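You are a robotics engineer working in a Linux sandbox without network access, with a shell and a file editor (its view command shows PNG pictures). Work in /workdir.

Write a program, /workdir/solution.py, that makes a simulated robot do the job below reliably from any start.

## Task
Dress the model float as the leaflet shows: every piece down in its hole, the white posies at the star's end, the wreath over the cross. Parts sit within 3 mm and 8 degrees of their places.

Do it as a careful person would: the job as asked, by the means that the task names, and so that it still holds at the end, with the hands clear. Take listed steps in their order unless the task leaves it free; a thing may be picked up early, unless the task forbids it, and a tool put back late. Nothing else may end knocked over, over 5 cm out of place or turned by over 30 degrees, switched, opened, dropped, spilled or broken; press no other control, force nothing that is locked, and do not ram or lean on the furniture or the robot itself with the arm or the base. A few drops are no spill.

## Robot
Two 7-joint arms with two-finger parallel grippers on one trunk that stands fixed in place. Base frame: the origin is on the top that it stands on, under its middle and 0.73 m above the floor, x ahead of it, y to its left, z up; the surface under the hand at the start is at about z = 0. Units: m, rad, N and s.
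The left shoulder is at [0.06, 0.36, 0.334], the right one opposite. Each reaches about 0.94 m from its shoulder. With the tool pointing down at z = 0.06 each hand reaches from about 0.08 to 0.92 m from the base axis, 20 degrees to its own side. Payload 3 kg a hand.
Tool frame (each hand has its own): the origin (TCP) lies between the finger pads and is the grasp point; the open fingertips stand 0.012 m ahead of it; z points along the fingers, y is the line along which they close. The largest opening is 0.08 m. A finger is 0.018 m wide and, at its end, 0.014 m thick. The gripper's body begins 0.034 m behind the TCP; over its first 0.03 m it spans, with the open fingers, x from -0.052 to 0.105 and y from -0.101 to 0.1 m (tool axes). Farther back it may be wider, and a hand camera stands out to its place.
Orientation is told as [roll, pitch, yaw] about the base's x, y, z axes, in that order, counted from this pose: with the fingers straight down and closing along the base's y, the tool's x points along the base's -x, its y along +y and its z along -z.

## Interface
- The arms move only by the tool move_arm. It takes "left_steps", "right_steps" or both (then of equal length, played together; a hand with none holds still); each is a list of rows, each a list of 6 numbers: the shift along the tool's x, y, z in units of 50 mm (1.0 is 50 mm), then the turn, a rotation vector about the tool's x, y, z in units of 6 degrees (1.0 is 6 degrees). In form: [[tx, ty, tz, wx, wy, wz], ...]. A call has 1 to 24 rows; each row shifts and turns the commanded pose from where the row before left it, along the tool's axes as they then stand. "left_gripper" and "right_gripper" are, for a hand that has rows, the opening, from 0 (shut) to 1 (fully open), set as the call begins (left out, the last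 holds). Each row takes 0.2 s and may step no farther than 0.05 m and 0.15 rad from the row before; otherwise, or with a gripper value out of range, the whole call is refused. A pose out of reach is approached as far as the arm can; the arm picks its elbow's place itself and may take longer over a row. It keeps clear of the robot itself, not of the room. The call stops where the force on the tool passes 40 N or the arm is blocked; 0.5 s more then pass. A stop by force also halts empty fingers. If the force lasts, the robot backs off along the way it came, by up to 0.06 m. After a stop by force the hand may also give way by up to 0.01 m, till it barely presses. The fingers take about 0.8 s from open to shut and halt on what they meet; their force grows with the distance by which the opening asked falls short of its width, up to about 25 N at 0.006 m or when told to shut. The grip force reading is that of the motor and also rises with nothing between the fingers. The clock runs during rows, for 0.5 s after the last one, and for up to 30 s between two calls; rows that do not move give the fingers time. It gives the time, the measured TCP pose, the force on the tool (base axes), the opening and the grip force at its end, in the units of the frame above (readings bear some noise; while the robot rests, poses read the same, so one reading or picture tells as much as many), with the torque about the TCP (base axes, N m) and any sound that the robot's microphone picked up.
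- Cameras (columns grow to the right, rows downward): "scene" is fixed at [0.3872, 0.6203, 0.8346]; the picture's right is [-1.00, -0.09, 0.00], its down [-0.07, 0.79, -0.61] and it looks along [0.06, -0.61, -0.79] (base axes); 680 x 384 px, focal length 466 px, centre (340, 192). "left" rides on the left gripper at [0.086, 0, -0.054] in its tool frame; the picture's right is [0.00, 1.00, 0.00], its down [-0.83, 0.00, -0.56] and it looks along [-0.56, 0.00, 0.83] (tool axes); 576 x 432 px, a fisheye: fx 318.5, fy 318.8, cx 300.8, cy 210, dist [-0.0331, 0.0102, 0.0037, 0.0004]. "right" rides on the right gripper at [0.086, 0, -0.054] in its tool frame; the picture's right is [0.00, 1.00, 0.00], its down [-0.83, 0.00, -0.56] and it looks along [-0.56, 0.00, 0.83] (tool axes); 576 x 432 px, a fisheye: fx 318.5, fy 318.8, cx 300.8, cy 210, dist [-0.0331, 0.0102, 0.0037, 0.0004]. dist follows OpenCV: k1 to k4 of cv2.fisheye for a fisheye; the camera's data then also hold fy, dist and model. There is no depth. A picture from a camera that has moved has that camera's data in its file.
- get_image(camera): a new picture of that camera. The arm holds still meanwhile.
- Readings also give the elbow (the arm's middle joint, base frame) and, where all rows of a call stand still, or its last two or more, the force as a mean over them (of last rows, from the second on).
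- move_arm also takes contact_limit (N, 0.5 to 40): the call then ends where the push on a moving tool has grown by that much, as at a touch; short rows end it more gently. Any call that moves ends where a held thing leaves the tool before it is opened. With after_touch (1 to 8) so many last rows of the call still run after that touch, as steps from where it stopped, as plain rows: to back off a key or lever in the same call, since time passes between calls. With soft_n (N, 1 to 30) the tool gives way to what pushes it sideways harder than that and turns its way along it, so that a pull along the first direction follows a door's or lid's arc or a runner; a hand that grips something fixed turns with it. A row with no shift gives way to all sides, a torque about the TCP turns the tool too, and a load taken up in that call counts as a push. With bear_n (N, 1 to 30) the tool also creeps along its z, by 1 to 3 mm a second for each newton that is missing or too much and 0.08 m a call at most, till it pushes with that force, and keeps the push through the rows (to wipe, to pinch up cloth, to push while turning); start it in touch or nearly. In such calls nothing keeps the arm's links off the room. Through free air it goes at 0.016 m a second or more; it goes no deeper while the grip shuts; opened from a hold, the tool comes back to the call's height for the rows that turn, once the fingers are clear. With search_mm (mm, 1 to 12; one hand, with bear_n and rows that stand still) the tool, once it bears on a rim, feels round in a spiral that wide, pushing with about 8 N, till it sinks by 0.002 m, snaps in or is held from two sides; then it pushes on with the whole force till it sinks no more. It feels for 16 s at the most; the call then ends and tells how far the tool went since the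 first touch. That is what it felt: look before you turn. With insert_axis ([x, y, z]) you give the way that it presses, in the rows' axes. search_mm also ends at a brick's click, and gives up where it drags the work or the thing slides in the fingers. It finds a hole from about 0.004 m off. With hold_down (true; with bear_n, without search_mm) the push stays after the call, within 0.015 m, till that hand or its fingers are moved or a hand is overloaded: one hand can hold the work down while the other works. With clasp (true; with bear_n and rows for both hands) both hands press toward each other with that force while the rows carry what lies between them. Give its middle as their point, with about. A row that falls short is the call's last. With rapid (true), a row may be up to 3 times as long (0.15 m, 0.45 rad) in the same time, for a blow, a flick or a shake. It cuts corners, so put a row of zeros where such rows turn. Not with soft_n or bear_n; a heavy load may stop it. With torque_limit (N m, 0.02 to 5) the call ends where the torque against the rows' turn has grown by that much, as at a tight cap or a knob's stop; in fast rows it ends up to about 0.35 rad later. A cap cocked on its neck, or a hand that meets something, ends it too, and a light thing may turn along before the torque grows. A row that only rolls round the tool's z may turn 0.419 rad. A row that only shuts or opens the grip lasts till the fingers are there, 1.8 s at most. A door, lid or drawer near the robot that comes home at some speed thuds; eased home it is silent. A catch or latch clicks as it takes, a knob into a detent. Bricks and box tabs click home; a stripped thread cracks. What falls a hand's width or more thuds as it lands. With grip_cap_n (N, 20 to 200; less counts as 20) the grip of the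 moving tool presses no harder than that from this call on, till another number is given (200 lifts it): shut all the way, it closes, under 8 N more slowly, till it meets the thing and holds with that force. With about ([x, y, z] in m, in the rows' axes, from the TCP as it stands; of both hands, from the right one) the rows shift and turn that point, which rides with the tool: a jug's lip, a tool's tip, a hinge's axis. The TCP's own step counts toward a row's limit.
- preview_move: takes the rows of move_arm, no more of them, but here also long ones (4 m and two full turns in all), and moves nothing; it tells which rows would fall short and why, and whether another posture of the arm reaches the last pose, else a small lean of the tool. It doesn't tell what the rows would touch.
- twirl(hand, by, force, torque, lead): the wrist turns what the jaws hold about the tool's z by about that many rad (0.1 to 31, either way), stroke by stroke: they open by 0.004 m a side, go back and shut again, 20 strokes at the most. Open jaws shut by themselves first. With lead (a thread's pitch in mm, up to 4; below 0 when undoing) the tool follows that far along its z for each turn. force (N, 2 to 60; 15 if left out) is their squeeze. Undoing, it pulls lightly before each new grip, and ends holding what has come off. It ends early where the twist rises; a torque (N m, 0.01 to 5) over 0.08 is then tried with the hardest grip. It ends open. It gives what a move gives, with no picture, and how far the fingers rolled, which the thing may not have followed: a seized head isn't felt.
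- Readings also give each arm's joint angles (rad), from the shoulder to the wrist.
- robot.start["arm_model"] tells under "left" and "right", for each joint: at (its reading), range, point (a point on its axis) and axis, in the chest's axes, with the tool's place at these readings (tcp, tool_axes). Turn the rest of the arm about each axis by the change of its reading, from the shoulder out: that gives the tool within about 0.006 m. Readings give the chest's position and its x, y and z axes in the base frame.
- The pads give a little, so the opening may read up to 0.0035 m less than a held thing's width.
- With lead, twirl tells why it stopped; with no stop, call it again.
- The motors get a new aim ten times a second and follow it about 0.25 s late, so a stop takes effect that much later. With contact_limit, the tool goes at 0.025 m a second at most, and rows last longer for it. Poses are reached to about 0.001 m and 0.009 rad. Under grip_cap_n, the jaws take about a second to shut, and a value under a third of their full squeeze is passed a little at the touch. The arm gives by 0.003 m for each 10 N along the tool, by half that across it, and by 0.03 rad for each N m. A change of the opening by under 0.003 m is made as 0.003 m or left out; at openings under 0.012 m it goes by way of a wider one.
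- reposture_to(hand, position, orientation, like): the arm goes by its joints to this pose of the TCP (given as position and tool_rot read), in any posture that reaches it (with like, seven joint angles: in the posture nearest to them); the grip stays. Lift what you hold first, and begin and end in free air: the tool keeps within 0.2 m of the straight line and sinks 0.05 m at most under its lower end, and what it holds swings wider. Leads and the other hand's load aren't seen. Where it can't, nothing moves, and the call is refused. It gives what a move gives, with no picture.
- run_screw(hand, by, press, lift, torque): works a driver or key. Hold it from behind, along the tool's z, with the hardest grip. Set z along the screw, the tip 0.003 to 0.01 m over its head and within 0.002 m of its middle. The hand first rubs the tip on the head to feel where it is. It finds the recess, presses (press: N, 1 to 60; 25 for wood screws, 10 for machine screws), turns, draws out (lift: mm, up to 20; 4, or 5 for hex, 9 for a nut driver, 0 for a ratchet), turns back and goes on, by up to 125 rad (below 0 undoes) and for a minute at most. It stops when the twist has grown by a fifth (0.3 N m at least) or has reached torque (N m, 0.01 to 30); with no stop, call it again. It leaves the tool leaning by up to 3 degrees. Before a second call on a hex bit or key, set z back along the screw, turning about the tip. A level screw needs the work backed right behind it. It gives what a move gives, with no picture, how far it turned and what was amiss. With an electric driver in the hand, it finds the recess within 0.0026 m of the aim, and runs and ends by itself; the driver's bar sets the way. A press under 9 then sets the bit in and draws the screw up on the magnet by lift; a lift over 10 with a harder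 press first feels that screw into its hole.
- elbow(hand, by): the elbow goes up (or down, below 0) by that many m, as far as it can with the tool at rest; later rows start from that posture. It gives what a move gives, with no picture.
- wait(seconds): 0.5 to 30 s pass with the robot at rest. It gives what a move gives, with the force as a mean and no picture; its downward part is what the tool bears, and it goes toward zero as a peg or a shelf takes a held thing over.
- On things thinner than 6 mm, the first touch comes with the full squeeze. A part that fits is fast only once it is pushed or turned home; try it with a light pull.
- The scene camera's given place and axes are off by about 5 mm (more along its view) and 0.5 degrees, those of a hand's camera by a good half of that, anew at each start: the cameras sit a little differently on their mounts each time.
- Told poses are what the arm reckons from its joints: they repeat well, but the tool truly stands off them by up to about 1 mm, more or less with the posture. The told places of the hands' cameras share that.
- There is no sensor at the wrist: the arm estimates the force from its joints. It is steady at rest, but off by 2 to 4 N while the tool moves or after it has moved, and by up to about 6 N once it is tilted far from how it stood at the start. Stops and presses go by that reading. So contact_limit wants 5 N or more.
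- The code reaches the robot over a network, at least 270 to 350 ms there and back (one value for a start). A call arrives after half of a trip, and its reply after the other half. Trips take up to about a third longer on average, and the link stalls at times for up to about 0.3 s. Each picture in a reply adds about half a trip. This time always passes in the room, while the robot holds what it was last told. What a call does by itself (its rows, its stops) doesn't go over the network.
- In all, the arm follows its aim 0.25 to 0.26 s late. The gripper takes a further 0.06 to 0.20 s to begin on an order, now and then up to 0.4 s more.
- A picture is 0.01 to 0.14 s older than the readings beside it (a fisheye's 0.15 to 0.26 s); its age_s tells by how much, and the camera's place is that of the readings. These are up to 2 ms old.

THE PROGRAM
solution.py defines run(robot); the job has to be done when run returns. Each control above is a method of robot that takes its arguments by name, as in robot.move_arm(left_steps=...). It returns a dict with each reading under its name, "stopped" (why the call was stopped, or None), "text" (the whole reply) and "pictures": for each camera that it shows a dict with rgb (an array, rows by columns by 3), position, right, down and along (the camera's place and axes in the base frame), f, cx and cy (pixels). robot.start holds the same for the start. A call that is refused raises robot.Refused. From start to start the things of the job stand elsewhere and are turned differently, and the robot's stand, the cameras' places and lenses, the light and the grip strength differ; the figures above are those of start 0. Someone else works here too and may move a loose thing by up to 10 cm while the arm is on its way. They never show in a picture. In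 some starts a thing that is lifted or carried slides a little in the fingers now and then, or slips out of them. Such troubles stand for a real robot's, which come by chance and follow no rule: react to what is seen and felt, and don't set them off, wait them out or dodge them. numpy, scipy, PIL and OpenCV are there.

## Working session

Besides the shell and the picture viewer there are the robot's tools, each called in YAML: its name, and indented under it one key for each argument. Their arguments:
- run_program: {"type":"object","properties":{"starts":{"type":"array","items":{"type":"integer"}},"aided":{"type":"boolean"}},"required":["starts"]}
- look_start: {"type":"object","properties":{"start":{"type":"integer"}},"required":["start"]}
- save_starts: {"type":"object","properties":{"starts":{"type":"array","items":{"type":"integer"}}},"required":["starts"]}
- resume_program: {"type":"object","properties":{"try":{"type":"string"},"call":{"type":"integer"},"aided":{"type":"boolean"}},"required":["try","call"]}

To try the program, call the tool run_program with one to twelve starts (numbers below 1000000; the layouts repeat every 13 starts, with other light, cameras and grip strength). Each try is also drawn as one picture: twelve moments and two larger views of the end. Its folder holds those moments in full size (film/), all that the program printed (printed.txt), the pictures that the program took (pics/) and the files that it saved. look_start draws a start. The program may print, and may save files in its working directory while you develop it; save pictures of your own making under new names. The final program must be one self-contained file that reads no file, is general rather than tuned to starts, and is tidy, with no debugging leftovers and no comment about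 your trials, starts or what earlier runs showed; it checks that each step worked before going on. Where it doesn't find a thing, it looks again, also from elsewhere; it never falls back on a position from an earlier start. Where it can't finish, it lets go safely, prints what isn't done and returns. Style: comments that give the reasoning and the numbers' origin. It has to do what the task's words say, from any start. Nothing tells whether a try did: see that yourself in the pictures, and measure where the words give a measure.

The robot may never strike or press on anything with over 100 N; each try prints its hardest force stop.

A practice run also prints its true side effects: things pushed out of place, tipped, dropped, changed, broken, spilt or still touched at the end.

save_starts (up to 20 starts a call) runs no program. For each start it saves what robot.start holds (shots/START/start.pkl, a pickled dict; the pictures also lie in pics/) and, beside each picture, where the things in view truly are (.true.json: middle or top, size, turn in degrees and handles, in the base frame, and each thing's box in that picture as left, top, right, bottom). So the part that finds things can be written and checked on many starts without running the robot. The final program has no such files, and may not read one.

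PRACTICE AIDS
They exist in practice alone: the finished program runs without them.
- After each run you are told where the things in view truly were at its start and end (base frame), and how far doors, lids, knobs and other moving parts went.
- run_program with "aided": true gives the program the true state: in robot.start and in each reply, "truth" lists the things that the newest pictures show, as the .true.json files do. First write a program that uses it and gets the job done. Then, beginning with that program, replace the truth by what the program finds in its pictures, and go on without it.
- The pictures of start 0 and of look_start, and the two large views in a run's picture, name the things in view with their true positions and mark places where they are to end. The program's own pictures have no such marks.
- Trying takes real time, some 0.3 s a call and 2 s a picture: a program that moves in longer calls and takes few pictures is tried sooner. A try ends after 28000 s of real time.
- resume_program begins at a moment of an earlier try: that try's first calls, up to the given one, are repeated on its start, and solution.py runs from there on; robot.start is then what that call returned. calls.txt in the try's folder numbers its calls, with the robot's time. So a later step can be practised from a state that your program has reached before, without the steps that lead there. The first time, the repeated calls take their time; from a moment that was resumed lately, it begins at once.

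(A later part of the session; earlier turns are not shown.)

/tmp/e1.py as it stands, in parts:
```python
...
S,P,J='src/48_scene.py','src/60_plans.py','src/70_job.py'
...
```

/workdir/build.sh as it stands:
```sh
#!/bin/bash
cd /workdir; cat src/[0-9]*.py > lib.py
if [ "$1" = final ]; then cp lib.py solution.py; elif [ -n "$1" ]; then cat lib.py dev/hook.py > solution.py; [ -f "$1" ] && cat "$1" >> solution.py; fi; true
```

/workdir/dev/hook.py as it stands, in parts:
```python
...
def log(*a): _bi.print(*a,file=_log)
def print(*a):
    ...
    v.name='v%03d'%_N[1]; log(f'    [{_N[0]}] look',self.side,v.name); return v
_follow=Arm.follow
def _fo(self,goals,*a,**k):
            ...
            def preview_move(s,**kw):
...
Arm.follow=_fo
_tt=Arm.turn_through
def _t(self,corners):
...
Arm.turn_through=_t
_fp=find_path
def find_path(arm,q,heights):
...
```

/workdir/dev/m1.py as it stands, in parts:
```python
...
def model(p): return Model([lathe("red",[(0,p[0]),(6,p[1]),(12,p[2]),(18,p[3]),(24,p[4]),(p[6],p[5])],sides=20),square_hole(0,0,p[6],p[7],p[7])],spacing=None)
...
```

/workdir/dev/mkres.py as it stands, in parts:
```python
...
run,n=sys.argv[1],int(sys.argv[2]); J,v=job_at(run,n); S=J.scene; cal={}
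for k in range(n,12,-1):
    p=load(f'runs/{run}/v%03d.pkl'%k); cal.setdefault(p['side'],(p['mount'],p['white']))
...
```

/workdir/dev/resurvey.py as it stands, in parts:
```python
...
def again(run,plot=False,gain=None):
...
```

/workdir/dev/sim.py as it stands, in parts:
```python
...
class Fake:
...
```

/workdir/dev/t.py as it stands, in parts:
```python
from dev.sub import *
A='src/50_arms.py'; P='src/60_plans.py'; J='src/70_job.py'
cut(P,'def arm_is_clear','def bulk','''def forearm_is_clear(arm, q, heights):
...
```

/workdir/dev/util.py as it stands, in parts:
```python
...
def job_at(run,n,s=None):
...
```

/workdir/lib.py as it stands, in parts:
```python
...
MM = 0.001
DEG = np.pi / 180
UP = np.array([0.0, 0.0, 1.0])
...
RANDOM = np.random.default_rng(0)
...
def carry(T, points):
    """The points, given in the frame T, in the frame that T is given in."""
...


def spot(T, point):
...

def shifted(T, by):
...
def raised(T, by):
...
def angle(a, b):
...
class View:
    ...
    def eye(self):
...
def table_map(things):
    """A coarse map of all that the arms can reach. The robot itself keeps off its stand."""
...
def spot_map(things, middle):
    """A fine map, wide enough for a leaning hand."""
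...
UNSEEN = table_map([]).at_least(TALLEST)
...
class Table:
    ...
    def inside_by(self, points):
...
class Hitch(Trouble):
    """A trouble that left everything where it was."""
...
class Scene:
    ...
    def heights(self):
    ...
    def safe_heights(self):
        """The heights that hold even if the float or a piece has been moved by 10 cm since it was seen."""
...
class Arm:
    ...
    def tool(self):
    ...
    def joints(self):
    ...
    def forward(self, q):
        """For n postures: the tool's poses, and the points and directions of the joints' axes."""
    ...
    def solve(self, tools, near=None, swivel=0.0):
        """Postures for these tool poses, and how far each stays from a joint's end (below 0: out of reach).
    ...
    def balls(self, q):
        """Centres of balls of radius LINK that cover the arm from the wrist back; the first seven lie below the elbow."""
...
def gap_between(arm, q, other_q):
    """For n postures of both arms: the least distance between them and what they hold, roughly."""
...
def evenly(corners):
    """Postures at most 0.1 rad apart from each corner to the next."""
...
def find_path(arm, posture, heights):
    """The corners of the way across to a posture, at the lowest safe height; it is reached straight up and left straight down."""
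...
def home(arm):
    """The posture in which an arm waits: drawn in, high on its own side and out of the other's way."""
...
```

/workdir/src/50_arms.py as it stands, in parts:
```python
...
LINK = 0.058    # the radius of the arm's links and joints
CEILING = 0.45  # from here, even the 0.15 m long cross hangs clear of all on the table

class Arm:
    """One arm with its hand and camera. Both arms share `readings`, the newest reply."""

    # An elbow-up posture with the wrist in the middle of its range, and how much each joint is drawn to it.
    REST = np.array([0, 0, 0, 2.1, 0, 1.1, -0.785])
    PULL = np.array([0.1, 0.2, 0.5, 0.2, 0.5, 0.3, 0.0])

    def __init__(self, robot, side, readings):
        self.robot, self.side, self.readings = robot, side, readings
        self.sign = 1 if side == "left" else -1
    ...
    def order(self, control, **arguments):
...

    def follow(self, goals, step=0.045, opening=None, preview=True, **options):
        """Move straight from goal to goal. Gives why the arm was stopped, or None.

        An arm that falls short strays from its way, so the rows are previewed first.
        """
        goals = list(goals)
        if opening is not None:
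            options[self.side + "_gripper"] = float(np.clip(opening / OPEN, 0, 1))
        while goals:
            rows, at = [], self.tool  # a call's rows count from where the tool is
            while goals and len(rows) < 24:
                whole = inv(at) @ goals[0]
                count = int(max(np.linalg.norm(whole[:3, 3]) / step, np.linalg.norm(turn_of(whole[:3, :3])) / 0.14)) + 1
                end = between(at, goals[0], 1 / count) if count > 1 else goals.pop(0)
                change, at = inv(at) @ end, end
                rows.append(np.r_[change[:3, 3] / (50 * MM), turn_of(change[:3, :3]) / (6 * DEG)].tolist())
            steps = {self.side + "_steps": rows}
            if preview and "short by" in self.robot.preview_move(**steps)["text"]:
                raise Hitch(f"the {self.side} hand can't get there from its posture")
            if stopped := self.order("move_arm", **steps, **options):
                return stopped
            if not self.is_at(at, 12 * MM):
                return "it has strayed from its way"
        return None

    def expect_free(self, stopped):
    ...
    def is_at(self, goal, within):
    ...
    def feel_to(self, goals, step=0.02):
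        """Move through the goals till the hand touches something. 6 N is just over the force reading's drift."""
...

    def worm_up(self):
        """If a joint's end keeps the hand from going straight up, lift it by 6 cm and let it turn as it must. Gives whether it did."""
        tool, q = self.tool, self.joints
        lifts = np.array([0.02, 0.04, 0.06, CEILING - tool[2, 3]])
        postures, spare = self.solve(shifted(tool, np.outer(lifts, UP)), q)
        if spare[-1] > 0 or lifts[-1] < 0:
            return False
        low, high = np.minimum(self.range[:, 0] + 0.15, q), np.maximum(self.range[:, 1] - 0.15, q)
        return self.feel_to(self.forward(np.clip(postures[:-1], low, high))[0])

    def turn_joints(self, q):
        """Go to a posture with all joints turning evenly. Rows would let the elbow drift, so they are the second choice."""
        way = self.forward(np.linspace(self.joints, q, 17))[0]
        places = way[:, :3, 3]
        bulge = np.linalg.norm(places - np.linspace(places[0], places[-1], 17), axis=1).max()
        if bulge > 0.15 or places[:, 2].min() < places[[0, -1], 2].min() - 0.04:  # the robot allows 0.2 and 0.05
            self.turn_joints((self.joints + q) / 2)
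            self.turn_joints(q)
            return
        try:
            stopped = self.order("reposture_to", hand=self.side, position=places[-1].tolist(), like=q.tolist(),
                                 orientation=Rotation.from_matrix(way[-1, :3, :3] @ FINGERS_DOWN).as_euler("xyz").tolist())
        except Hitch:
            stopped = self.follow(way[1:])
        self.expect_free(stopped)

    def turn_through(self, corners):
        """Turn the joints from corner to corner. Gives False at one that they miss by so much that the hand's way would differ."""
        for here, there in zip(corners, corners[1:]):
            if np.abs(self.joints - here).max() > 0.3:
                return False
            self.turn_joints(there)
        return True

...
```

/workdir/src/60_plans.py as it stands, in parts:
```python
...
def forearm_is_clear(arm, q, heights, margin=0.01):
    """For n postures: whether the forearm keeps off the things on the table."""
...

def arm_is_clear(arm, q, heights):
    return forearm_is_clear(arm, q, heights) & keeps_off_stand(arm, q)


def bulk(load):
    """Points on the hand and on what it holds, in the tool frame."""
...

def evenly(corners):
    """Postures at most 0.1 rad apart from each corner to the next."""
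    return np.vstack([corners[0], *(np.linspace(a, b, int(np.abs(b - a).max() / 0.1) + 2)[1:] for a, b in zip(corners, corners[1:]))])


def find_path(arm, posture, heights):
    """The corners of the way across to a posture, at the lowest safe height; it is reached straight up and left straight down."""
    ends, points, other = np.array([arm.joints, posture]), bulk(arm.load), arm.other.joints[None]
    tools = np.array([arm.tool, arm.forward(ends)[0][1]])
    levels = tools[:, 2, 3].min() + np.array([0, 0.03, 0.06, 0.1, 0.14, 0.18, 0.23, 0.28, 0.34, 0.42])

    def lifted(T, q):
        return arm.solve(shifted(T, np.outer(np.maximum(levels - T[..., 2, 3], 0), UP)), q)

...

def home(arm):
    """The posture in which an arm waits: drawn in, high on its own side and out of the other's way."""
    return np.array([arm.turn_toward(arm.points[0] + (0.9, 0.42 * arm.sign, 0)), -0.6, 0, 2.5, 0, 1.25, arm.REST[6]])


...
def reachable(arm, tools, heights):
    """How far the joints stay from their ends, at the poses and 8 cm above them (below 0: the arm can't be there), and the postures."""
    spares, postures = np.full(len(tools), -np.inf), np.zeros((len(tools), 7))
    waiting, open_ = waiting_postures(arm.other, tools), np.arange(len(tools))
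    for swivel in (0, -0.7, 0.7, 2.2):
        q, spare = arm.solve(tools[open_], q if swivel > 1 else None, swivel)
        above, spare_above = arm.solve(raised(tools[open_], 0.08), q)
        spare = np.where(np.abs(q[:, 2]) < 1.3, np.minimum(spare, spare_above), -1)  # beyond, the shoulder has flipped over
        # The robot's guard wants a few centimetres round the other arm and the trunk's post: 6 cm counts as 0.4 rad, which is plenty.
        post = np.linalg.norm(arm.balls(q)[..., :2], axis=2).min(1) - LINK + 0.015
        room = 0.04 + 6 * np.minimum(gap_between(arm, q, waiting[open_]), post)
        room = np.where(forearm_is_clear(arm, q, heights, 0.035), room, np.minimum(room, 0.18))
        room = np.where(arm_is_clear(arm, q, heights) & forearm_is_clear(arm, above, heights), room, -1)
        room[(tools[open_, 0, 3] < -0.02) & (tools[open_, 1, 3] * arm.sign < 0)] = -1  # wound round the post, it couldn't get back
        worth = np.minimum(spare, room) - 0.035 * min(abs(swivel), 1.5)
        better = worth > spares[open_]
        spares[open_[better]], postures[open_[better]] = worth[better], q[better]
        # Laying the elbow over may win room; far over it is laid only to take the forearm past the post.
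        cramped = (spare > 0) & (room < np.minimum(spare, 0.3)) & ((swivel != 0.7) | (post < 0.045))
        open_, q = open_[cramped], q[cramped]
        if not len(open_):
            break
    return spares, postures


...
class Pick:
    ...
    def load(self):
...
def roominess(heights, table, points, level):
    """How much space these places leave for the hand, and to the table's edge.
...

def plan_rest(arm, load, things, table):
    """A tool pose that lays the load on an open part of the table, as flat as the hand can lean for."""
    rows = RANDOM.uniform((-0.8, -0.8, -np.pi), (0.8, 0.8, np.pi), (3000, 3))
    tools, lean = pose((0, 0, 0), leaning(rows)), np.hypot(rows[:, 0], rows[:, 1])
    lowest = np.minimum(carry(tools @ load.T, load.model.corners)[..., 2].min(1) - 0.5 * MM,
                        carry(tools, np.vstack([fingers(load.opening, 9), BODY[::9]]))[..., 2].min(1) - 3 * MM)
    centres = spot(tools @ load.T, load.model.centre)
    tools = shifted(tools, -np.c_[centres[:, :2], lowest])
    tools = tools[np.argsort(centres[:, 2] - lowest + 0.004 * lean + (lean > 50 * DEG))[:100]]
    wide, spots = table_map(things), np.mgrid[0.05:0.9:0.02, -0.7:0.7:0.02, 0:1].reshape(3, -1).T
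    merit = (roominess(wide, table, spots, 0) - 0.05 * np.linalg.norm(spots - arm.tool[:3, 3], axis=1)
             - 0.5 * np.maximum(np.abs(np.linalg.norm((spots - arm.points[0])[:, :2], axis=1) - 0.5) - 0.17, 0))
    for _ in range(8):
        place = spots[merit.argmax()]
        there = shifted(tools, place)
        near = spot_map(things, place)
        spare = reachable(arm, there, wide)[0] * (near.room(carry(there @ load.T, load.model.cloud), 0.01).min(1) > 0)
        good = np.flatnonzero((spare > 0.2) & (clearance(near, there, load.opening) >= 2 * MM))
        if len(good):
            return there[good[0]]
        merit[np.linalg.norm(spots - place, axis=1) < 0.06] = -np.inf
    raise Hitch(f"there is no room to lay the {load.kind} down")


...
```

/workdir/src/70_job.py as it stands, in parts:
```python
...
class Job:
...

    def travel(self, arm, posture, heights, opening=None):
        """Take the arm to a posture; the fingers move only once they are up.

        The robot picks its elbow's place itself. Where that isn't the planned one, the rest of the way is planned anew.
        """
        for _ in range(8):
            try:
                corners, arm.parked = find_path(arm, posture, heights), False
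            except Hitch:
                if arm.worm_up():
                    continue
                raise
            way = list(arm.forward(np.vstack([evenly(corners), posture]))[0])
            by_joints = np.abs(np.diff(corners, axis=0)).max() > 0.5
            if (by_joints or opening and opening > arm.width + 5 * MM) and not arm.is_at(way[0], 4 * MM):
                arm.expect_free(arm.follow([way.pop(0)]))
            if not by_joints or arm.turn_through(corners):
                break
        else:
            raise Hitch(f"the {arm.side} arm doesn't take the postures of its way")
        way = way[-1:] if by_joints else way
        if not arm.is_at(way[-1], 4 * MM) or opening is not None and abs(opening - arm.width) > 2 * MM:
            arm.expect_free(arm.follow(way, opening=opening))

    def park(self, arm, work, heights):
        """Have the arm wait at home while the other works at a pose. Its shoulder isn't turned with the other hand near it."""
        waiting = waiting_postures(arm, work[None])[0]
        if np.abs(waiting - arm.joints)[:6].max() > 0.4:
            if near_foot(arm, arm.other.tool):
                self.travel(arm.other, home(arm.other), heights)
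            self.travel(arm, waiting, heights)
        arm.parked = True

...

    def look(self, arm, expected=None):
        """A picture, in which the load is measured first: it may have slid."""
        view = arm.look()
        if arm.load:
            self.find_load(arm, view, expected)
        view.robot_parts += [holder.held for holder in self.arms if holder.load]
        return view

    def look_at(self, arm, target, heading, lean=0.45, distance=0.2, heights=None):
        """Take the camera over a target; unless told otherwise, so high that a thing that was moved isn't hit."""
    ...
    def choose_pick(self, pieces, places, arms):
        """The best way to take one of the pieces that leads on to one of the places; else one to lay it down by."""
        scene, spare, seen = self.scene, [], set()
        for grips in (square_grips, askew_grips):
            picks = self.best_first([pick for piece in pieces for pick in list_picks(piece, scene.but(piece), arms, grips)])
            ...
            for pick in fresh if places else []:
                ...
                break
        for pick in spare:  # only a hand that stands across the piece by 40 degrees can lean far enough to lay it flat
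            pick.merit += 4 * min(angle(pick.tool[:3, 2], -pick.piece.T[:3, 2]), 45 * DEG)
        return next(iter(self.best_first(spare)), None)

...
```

```bash
cd /workdir; for d in runs/019_* runs/02[0125]_*; do awk -v d=${d#runs/} '/^> take/{t=$0} /^> lay_down/{l=$3; w=1; next} w&&/^> search/{print d, l, $0, "<=", substr(t,8); w=0} w&&/PRINT/{print d,l,$0; w=0}' $d/log.txt; done | cut -c1-170
```

```text
019_start52 right > search [ 529. -440.   14.]  <= <taper [ 532. -164.   36.] right head34 m4.5 tilt0 op19 sk0 ptilt0> 
019_start53 right > search [ 530. -460.   12.]  <= <candlestick [256.  31.  17.] right head31 m2.0 tilt30 op30 sk11 ptilt89> 
019_start53 right > search [ 550. -440.   14.]  <= <white posy [ 685. -255.   12.] right other24 m4.5 tilt3 op78 sk13 ptilt85> 
020_start58 right > search [ 550. -440.   20.]  <= <lantern [252.  18.  41.] right head50 m4.5 tilt18 op35 sk0 ptilt32> 
020_start58 right > search [ 490. -500.   14.]  <= <white posy [301.  72.  27.] right head45 m2.0 tilt15 op35 sk0 ptilt48> 
020_start58 right > search [ 490. -500.   15.]  <= <pink posy [ 704. -241.   12.] right head45 m2.0 tilt46 op35 sk7 ptilt85> 
020_start59 right > search [ 529. -460.   14.]  <= <white posy [ 732. -217.   12.] right other24 m9.0 tilt5 op79 sk0 ptilt85> 
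020_start60 right > search [ 490. -420.   23.]  <= <mound [ 59. 168.  21.] right head14 m9.0 tilt10 op61 sk0 ptilt0> 
020_start61 right PRINT Setback: the right hand didn't get to its aim: stopped (right hand): the arm was blocked (forearm on something outside); the commanded pose is now
020_start61 right > search [ 470. -500.   25.]  <= <candlestick [129. 264.  11.] right foot-4 m3.0 tilt21 op31 sk3 ptilt94> 
020_start61 left > search [630.  20.  19.]  <= <candlestick [ 476. -504.   11.] right foot2 m9.0 tilt11 op30 sk0 ptilt94> 
020_start62 right > search [ 530. -440.   14.]  <= <pink posy [ 676. -269.   12.] right other24 m6.0 tilt5 op79 sk0 ptilt85> 
020_start64 right > search [ 490. -440.   37.]  <= <lantern [102. 205.  13.] right foot2 m4.5 tilt25 op31 sk12 ptilt88> 
021_start67 right > search [ 530. -419.   13.]  <= <lantern [113. 217.  13.] right head50 m4.5 tilt32 op58 sk42 ptilt88> 
021_start71 right > search [ 550. -440.   14.]  <= <white posy [300.  73.  27.] right head45 m3.0 tilt16 op35 sk0 ptilt49> 
021_start71 right > search [ 550. -440.   14.]  <= <pink posy [ 704. -240.   12.] right head45 m3.0 tilt38 op35 sk13 ptilt85> 
021_start73 right > search [ 530. -440.   23.]  <= <mound [ 58. 168.  21.] right head14 m9.0 tilt0 op61 sk0 ptilt0> 
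021_start74 right > search [ 531. -440.   27.]  <= <lantern [215. 153.  53.] right head50 m9.0 tilt20 op35 sk0 ptilt0> 
021_start74 right > search [ 529. -439.   14.]  <= <lantern [ 62. 165.  13.] right head50 m4.5 tilt2 op37 sk6 ptilt88> 
021_start75 right > search [ 549. -440.   14.]  <= <pink posy [ 676. -270.   12.] right other24 m4.5 tilt9 op79 sk0 ptilt85> 
022_start84 right > search [ 529. -440.   13.]  <= <white posy [300.  72.  25.] right head45 m2.0 tilt18 op35 sk2 ptilt49> 
022_start88 right > search [ 470. -500.   20.]  <= <lantern [ 461. -164.   49.] right head50 m4.5 tilt23 op36 sk0 ptilt24> 
022_start88 right > search [ 530. -521.   10.]  <= <knocker [753. -61.   9.] right foot-2 m9.0 tilt7 op49 sk0 ptilt97> 
022_start88 right > search [ 550. -420.   14.]  <= <pink posy [ 676. -270.   12.] right other24 m4.5 tilt4 op79 sk1 ptilt85> 
025_start100 right > search [ 510. -460.   26.]  <= <lantern [215. 152.  53.] right head50 m9.0 tilt20 op35 sk0 ptilt0> 
025_start101 right > search [ 470. -499.   18.]  <= <lantern [ 462. -164.   49.] right head50 m3.0 tilt9 op36 sk0 ptilt24> 
025_start101 right > search [ 550. -419.   14.]  <= <pink posy [ 678. -270.   12.] right other24 m9.0 tilt5 op79 sk0 ptilt85> 
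025_start96 right > search [ 470. -440.   32.]  <= <lantern [214. 145.  53.] right head50 m9.0 tilt0 op35 sk0 ptilt0> 
025_start97 right > search [ 530. -441.   14.]  <= <pink posy [ 704. -240.   12.] right head45 m3.0 tilt39 op35 sk11 ptilt85> 
025_start97 right > search [ 530. -440.   26.]  <= <lantern [214. 154.  53.] right head50 m9.0 tilt20 op35 sk0 ptilt0> 
025_start97 left PRINT Setback: the left arm has no free way.
025_start99 right > search [ 530. -420.   21.]  <= <mound [ 59. 168.  21.] right head14 m9.0 tilt0 op61 sk0 ptilt0> 
025_start99 right > search [ 530. -420.   17.]  <= <taper [ 533. -165.   36.] right head34 m9.0 tilt30 op19 sk0 ptilt0> 
025_start99 right > search [ 450. -440.   15.]  <= <taper [ 581. -115.   36.] right head34 m9.0 tilt40 op19 sk0 ptilt0> 
```

```bash
cd /workdir; export OMP_NUM_THREADS=1 OPENBLAS_NUM_THREADS=1; cat > dev/z7.py <<'EOF'
from dev.util import *
J,v=job_at('026_start97',104); L,R=J.arms; print(L.joints,L.tool[:3,3],R.joints)
zs=np.arange(0,.3,.03)
q,sp=R.solve(shifted(R.tool,np.outer(zs,UP)),R.joints); print(sp)
print('tucked',gap_between(R,q,L.joints[None])*1e3)
print('home',gap_between(R,q,home(L)[None])*1e3)
for d in (.4,.8):
    w=L.joints+np.eye(7)[2]*d; print('aside',d,L.forward(w[None])[0][0,:3,3],gap_between(R,q,w[None])*1e3)
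for d in (.4,.8):
    w=L.joints-np.eye(7)[3]*d; print('up',d,L.forward(w[None])[0][0,:3,3],gap_between(R,q,w[None])*1e3)
for H in (J.scene.heights(),J.scene.safe_heights()):
    c=find_path(R,home(R),H); print([(x,R.forward(x[None])[0][0,:3,3]) for x in c],gap_between(R,evenly([R.joints,*c]),L.joints[None]).min())
print(L.balls(L.joints[None])[0]*1e3)
EOF
python -m dev.z7
```

```text
[-0.38 -0.26 -0.1   2.16  0.12  1.26 -0.88] [0.49 0.56 0.41] [ 0.99  1.1   0.44  1.19 -0.55  0.9  -0.81]
[0.63 0.68 0.74 0.78 0.82 0.86 0.89 0.91 0.93 0.93]
tucked [24.57  7.25 -4.76 -9.59 -6.24  4.64 19.58 15.92 27.09 30.84]
home [ 21.81   4.1   -8.25 -13.22  -9.74   1.48  15.6   14.7   -1.69  -5.4 ]
aside 0.4 [0.53 0.38 0.4 ] [24.57  7.25 -4.76 -9.59 -6.24  4.64 19.58 15.92 25.28 16.47]
aside 0.8 [0.51 0.19 0.37] [24.57  7.25 -4.76 -9.59 -6.24  4.64 19.58 15.92 27.09 13.42]
up 0.4 [0.54 0.59 0.61] [24.57  7.25 -4.76 -9.59 -6.24  4.64 19.58 15.92 27.09 30.84]
up 0.8 [0.52 0.59 0.82] [24.57  7.25 -4.76 -9.59 -6.24  4.64 19.58 15.92 27.09 30.84]
[(array([ 0.97,  0.99,  0.47,  1.23, -0.52,  0.97, -0.82]), array([0.28, 0.37, 0.11])), (array([-0.44, -0.6 ,  0.  ,  2.5 ,  0.  ,  1.25, -0.79]), array([ 0.39, -0.51,  0.39]))] -0.004762687407244684
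[(array([ 0.95,  0.88,  0.51,  1.23, -0.48,  1.09, -0.84]), array([0.28, 0.37, 0.19])), (array([-0.44, -0.6 ,  0.  ,  2.5 ,  0.  ,  1.25, -0.79]), array([ 0.39, -0.51,  0.39]))] -0.008645126718475879
[[478.55 590.14 623.58]
 [402.44 545.3  612.96]
 [367.26 607.33 602.97]
 [304.66 564.65 630.54]
 [252.81 503.03 661.16]
 [208.41 447.38 688.22]
 [149.36 417.58 711.13]
 [ 80.69 318.69 662.2 ]
 [ 30.25 416.4  659.25]
 [ 85.55 294.87 334.2 ]
 [ 34.25 425.13 334.2 ]
 [ 37.38 351.12 425.86]
 [ 18.61 343.73 502.24]
 [ -0.16 336.33 578.62]]
```

```bash
cd /workdir; export OMP_NUM_THREADS=1 OPENBLAS_NUM_THREADS=1; python - <<'EOF'
from dev.sub import *
cut('src/70_job.py','''    def travel(self, arm''','''    def park(self''','''    def travel(self, arm, posture, heights, opening=None):
        """Take the arm to a posture. The way is planned anew where the robot has put its elbow elsewhere, or was boxed in."""
        for _ in range(8):
            try:
                if arm.go_by(find_path(arm, posture, heights), posture, opening):
                    return
            except Hitch:
                if not arm.is_boxed_in():
                    raise
                arm.try_each(ways_out(arm, self.scene.heights() if self.scene else UNSEEN))
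        raise Hitch(f"the {arm.side} arm can't keep to its way")

''')
cut('src/50_arms.py','''    def worm_up(self):''','''    def turn_joints(self''','''    def is_boxed_in(self):
        """Whether a joint's end or the robot's guard keeps the hand from going straight up."""
        lift = CEILING - self.tool[2, 3]
        rows = [np.r_[self.tool[2, :3] * lift / 10 / (50 * MM), 0, 0, 0].tolist()] * 10
        return lift > 0 and (self.solve(raised(self.tool, lift)[None], self.joints)[1][0] <= 0 or self.falls_short(rows))

    def try_each(self, goals):
        """Feel toward the first of the goals that is in reach."""
        for goal in goals:
            with contextlib.suppress(Hitch):
                self.feel_to([goal])
                return

''')
cut('src/50_arms.py','''    def turn_through(self''','''    def look(self''','''    def go_by(self, corners, posture, opening):
        """Go up to the first corner, through the others and down to the posture; the fingers move only once they are up.

        Gives False at a corner that the joints miss by so much that the hand would take another way from there.
        """
        way, self.parked = list(self.forward(np.vstack([evenly(corners), posture]))[0]), False
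        by_joints = np.abs(np.diff(corners, axis=0)).max() > 0.5
        if (by_joints or opening and opening > self.width + 5 * MM) and not self.is_at(way[0], 4 * MM):
            self.expect_free(self.follow([way.pop(0)]))
        if by_joints:
            for here, there in zip(corners, corners[1:]):
                if np.abs(self.joints - here).max() > 0.3:
                    return False
                self.turn_joints(there)
            way = way[-1:]
        if not self.is_at(way[-1], 4 * MM) or opening is not None and abs(opening - self.width) > 2 * MM:
            self.expect_free(self.follow(way, opening=opening))
        return True

''')
sub('src/50_arms.py','''            steps = {self.side + "_steps": rows}
            if preview and "short by" in self.robot.preview_move(**steps)["text"]:
                raise Hitch(f"the {self.side} hand can't get there from its posture")
            if stopped := self.order("move_arm", **steps, **options):
''','''            if preview and self.falls_short(rows):
                raise Hitch(f"the {self.side} hand can't get there from its posture")
            if stopped := self.order("move_arm", **{self.side + "_steps": rows}, **options):
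''')
sub('src/50_arms.py','''    def follow(self, goals''','''    def falls_short(self, rows):
        return "short by" in self.robot.preview_move(**{self.side + "_steps": rows})["text"]

    def follow(self, goals''')
# evenly is needed by the arm now
cut('src/60_plans.py','''def evenly(corners):''','''def find_path(''','')
sub('src/50_arms.py','''class Arm:
''','''def evenly(corners):
    """Postures at most 0.1 rad apart from each corner to the next."""
    return np.vstack([corners[0], *(np.linspace(a, b, int(np.abs(b - a).max() / 0.1) + 2)[1:] for a, b in zip(corners, corners[1:]))])


class Arm:
''')
sub('src/60_plans.py','''def arm_is_clear(''','''def gap_to_post(arm, q):
    """For n postures: how far the arm stays from the trunk's post; there its links count as 15 mm thinner than their balls."""
    return np.linalg.norm(arm.balls(q)[..., :2], axis=2).min(1) - LINK + 0.015


def arm_is_clear(''')
sub('src/60_plans.py','''        post = np.linalg.norm(arm.balls(q)[..., :2], axis=2).min(1) - LINK + 0.015
''','''        post = gap_to_post(arm, q)
''')
sub('src/60_plans.py','''def home(arm):''','''def ways_out(arm, heights):
    """Poses near by, the best first, that lift a boxed-in hand away from the robot itself. It turns where a joint nears its end."""
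    shifts, now = RANDOM.uniform((-0.06, -0.06, 0), (0.06, 0.06, 0.08), (300, 3)), arm.joints
    ends = np.clip(arm.solve(shifted(arm.tool, shifts), now)[0],
                   np.minimum(arm.range[:, 0] + 0.15, now), np.maximum(arm.range[:, 1] - 0.15, now))
    merit = shifts[:, 2] - 0.3 * np.linalg.norm(shifts[:, :2], axis=1)
    for q in ((now + ends) / 2, ends):
        gap = np.minimum(gap_between(arm, q, arm.other.joints[None]), gap_to_post(arm, q))
        room = heights.room(carry(arm.forward(q)[0], bulk(arm.load)), 5 * MM).min(1)
        merit += np.minimum(gap, 0.05) + 5 * np.minimum(room, 0.01) + 0.1 * forearm_is_clear(arm, q, heights)
    return arm.forward(ends[np.argsort(-merit)[:40:5]])[0]


def home(arm):''')
sub('src/60_plans.py','''def plan_rest(arm, load, things, table):''','''def resting_places(arm, heights, table):
    """Places on the table within the arm's reach, and how good they are for a piece that is to be taken up again."""
    spots = np.mgrid[0.05:0.9:0.02, -0.7:0.7:0.02, 0:1].reshape(3, -1).T
    own, other = (np.linalg.norm((spots - one.points[0])[:, :2], axis=1) for one in (arm, arm.other))
    # A hand works with ease from 0.36 to 0.67 m out. Nearer its foot it is cramped, and the other one is boxed in there.
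    merit = roominess(heights, table, spots, 0) - 0.5 * np.maximum(own - 0.67, 0) - 2 * np.maximum(0.36 - np.minimum(own, other), 0)
    return spots[own < 0.86], merit[own < 0.86]


def plan_rest(arm, load, things, table):''')
cut('src/60_plans.py','''    wide, spots = table_map(things), np.mgrid''','''        place = spots[merit.argmax()]''','''    wide = table_map(things)
    spots, merit = resting_places(arm, wide, table)
    merit -= 0.05 * np.linalg.norm(spots - arm.tool[:3, 3], axis=1)
    for _ in range(24):
''')
sub('src/60_plans.py','''np.linalg.norm(spots - place, axis=1) < 0.06] = -np.inf''','''np.linalg.norm(spots - place, axis=1) < 0.05] = -np.inf''')
sub('src/70_job.py','''        for pick in spare:  # only a hand that stands across the piece by 40 degrees can lean far enough to lay it flat
            pick.merit += 4 * min(angle(pick.tool[:3, 2], -pick.piece.T[:3, 2]), 45 * DEG)
''','''        # It takes an arm that reaches an open place, and a hand that stands across the piece by 40 degrees, to lay it flat.
        room = {arm: resting_places(arm, scene.heights(), scene.table)[1].max() for arm in arms}
        for pick in spare:
            pick.merit += 10 * room[pick.arm] + 4 * min(angle(pick.tool[:3, 2], -pick.piece.T[:3, 2]), 45 * DEG)
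''')
cut('dev/hook.py','_tt=Arm.turn_through','_fp=find_path','''_tt=Arm.go_by
def _t(self,corners,*a):
    r=_tt(self,corners,*a)
    if not r: log('    REPLAN',self.side,self.joints.round(2),[c.round(2) for c in corners])
    return r
Arm.go_by=_t
_fs=Arm.falls_short
def _s(self,rows):
    _N[0]+=1; r=self.robot.preview_move(**{self.side+'_steps':rows})
    if 'every row is in reach' not in r['text']: log(f'    [{_N[0]}] PREVIEW',r['text'][:330])
    return 'short by' in r['text']
Arm.falls_short=_s
_te=Arm.try_each
def _e(self,goals): log('    WRIGGLE',self.side,((goals[0]-self.tool)[:3,3]*1e3).round()); return _te(self,goals)
Arm.try_each=_e
''')
cut('dev/hook.py','_follow=Arm.follow','_tt=Arm.go_by','')
EOF
./build.sh; cat > dev/z1.py <<'EOF'
from dev.sim import *
_te=Arm.try_each
def w(s,g): _te(s,g); print('  wriggle',s.joints,s.tool[:3,3]*1e3,'room',spot_map(J.scene.things,s.tool[:3,3]).room(carry(s.tool,bulk(s.load)),.003).min()*1e3,'gap',gap_between(s,s.joints[None],s.other.joints[None])*1e3)
Arm.try_each=w
J,v=job_at('025_start97',138); R=Fake(J)
for a in J.arms: a.robot=R
a=J.arms[0]; S=J.scene
for k in range(3):
    t0=time.process_time(); T=plan_rest(a,a.load,S.things,S.table); print('rest',spot(T@a.load.T,a.load.model.centre)*1e3,S.table.inside_by(T[:3,3]),time.process_time()-t0)
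print([resting_places(x,S.heights(),S.table)[1].max() for x in J.arms])
J.look_at(a,(0.3,0.3,0),0,.1,.39,UNSEEN); print(a.joints,a.tool[:3,3])
J,v=job_at('026_start97',52); a=J.arms[0]; S=J.scene
for k in range(3):
    t0=time.process_time(); T=plan_rest(a,a.load,S.things,S.table); print('rest',spot(T@a.load.T,a.load.model.centre)*1e3,S.table.inside_by(T[:3,3]),time.process_time()-t0)
J,v=job_at('026_start97',104); a=J.arms[1]; print((ways_out(a,J.scene.heights())[:,:3,3]-a.tool[:3,3])*1e3)
EOF
python -m dev.z1
```

```text
rest [630.    20.    13.13] 0.06239093048153105 1.919139125
rest [630.    20.    13.06] 0.051762907631813904 1.9456696649999996
rest [630.    20.    13.29] 0.053929600202691774 1.9779435229999995
[np.float64(0.7589844977855682), np.float64(0.8930330062048052)]
  wriggle [ 0.85 -0.2   0.1   2.89  1.36  0.29  1.93] [293.28  79.18 154.08] room 91.75618440031192 gap [250.89]
  wriggle [ 0.74 -0.57  0.12  2.89  0.84  0.51  1.94] [309.04  59.39 280.14] room 146.98152775450384 gap [209.04]
[ 0.17 -0.6  -0.    2.6   0.08  1.63  0.16] [0.31 0.3  0.33]Traceback (most recent call last):
  File "<frozen runpy>", line 203, in _run_module_as_main
  File "<frozen runpy>", line 88, in _run_code
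  File "/workdir/dev/z1.py", line 14, in <module>
    t0=time.process_time(); T=plan_rest(a,a.load,S.things,S.table); print('rest',spot(T@a.load.T,a.load.model.centre)*1e3,S.table.inside_by(T[:3,3]),time.process_time()-t0)
                              ~~~~~~~~~^^^^^^^^^^^^^^^^^^^^^^^^^^^
  File "/workdir/lib.py", line 1844, in plan_rest
    raise Hitch(f"there is no room to lay the {load.kind} down")
lib.Hitch: there is no room to lay the lantern down
```

```bash
cd /workdir; export OMP_NUM_THREADS=1 OPENBLAS_NUM_THREADS=1; python - <<'EOF'
from dev.sub import *
sub('src/60_plans.py','''    tools = tools[np.argsort(centres[:, 2] - lowest + 0.004 * lean + (lean > 50 * DEG))[:100]]
''','''    # The flattest come first; in a narrow place only a steeper one may leave room for the hand.
    tools = tools[np.argsort(centres[:, 2] - lowest + 0.004 * lean + (lean > 50 * DEG))[np.r_[:100, 100:900:10]]]
''')
EOF
./build.sh; sed -i 's/^def w(s,g): _te(s,g); /def w(s,g): print(s.tool[:3,3]*1e3,g[:2,:3,3]*1e3); _te(s,g); /; s/print(.rest.,spot(T@a.load.T,a.load.model.centre)\*1e3,/print("rest",spot(T@a.load.T,a.load.model.centre)*1e3,angle(T[:3,2],-UP)\/DEG,/' dev/z1.py; python -m dev.z1
```

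```text
rest [690.   -40.    21.92] 12.271192844048155 0.07751590123924229 0.9459609720000002
rest [690.   -40.    16.19] 22.731564029414287 0.06363487589059924 0.9616215699999997
rest [690.   -40.    20.32] 25.776687277543555 0.0689594517812534 0.9434647490000003
[np.float64(0.7589844977855682), np.float64(0.8930330062048052)]
[307.5  68.9  74.5] [[293.28  79.18 154.08]
 [288.8   40.49 152.87]]
  wriggle [ 0.85 -0.2   0.1   2.89  1.36  0.29  1.93] [293.28  79.18 154.08] room 91.75618440031192 gap [250.89]
[293.28  79.18 154.08] [[309.04  59.39 280.14]
 [289.25  46.42 230.53]]
  wriggle [ 0.74 -0.57  0.12  2.89  0.84  0.51  1.94] [309.04  59.39 280.14] room 146.98152775450384 gap [209.04]
[ 0.17 -0.6  -0.    2.6   0.08  1.63  0.16] [0.31 0.3  0.33]
rest [690.   -40.    30.01] 15.142805405007463 0.08345218015555322 1.5511959690000001
rest [690.  -40.   27.7] 20.156096580884483 0.0843139296917883 1.531003687000001
rest [690.   -40.    29.32] 18.788717671484886 0.08345856828919457 1.5679212270000011
[[ 52.12 -48.91  72.78]
 [ 58.5  -44.94  55.46]
 [ 51.9  -29.14  50.61]
 [ 34.05 -45.34  54.22]
 [ 24.46 -50.76  56.59]
 [ 41.47 -22.57  37.74]
 [ 53.71 -48.87  20.41]
 [ 48.38 -10.41  18.64]]
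```

```bash
cd /workdir; export OMP_NUM_THREADS=1 OPENBLAS_NUM_THREADS=1; head -2 runs/026_start97/calls.txt; grep -n "1546\.\|1547\." runs/026_start97/calls.txt | head; sed -i 's/range(n,12,-1)/range(n,0,-1)/' dev/mkres.py; python -m dev.mkres 026_start97 104; ./build.sh dev/tail.py
```

```text
1 0.3 s preview_move
2 1.4 s move_arm
884:884 1546.4 s move_arm
885:885 1546.8 s get_image
```

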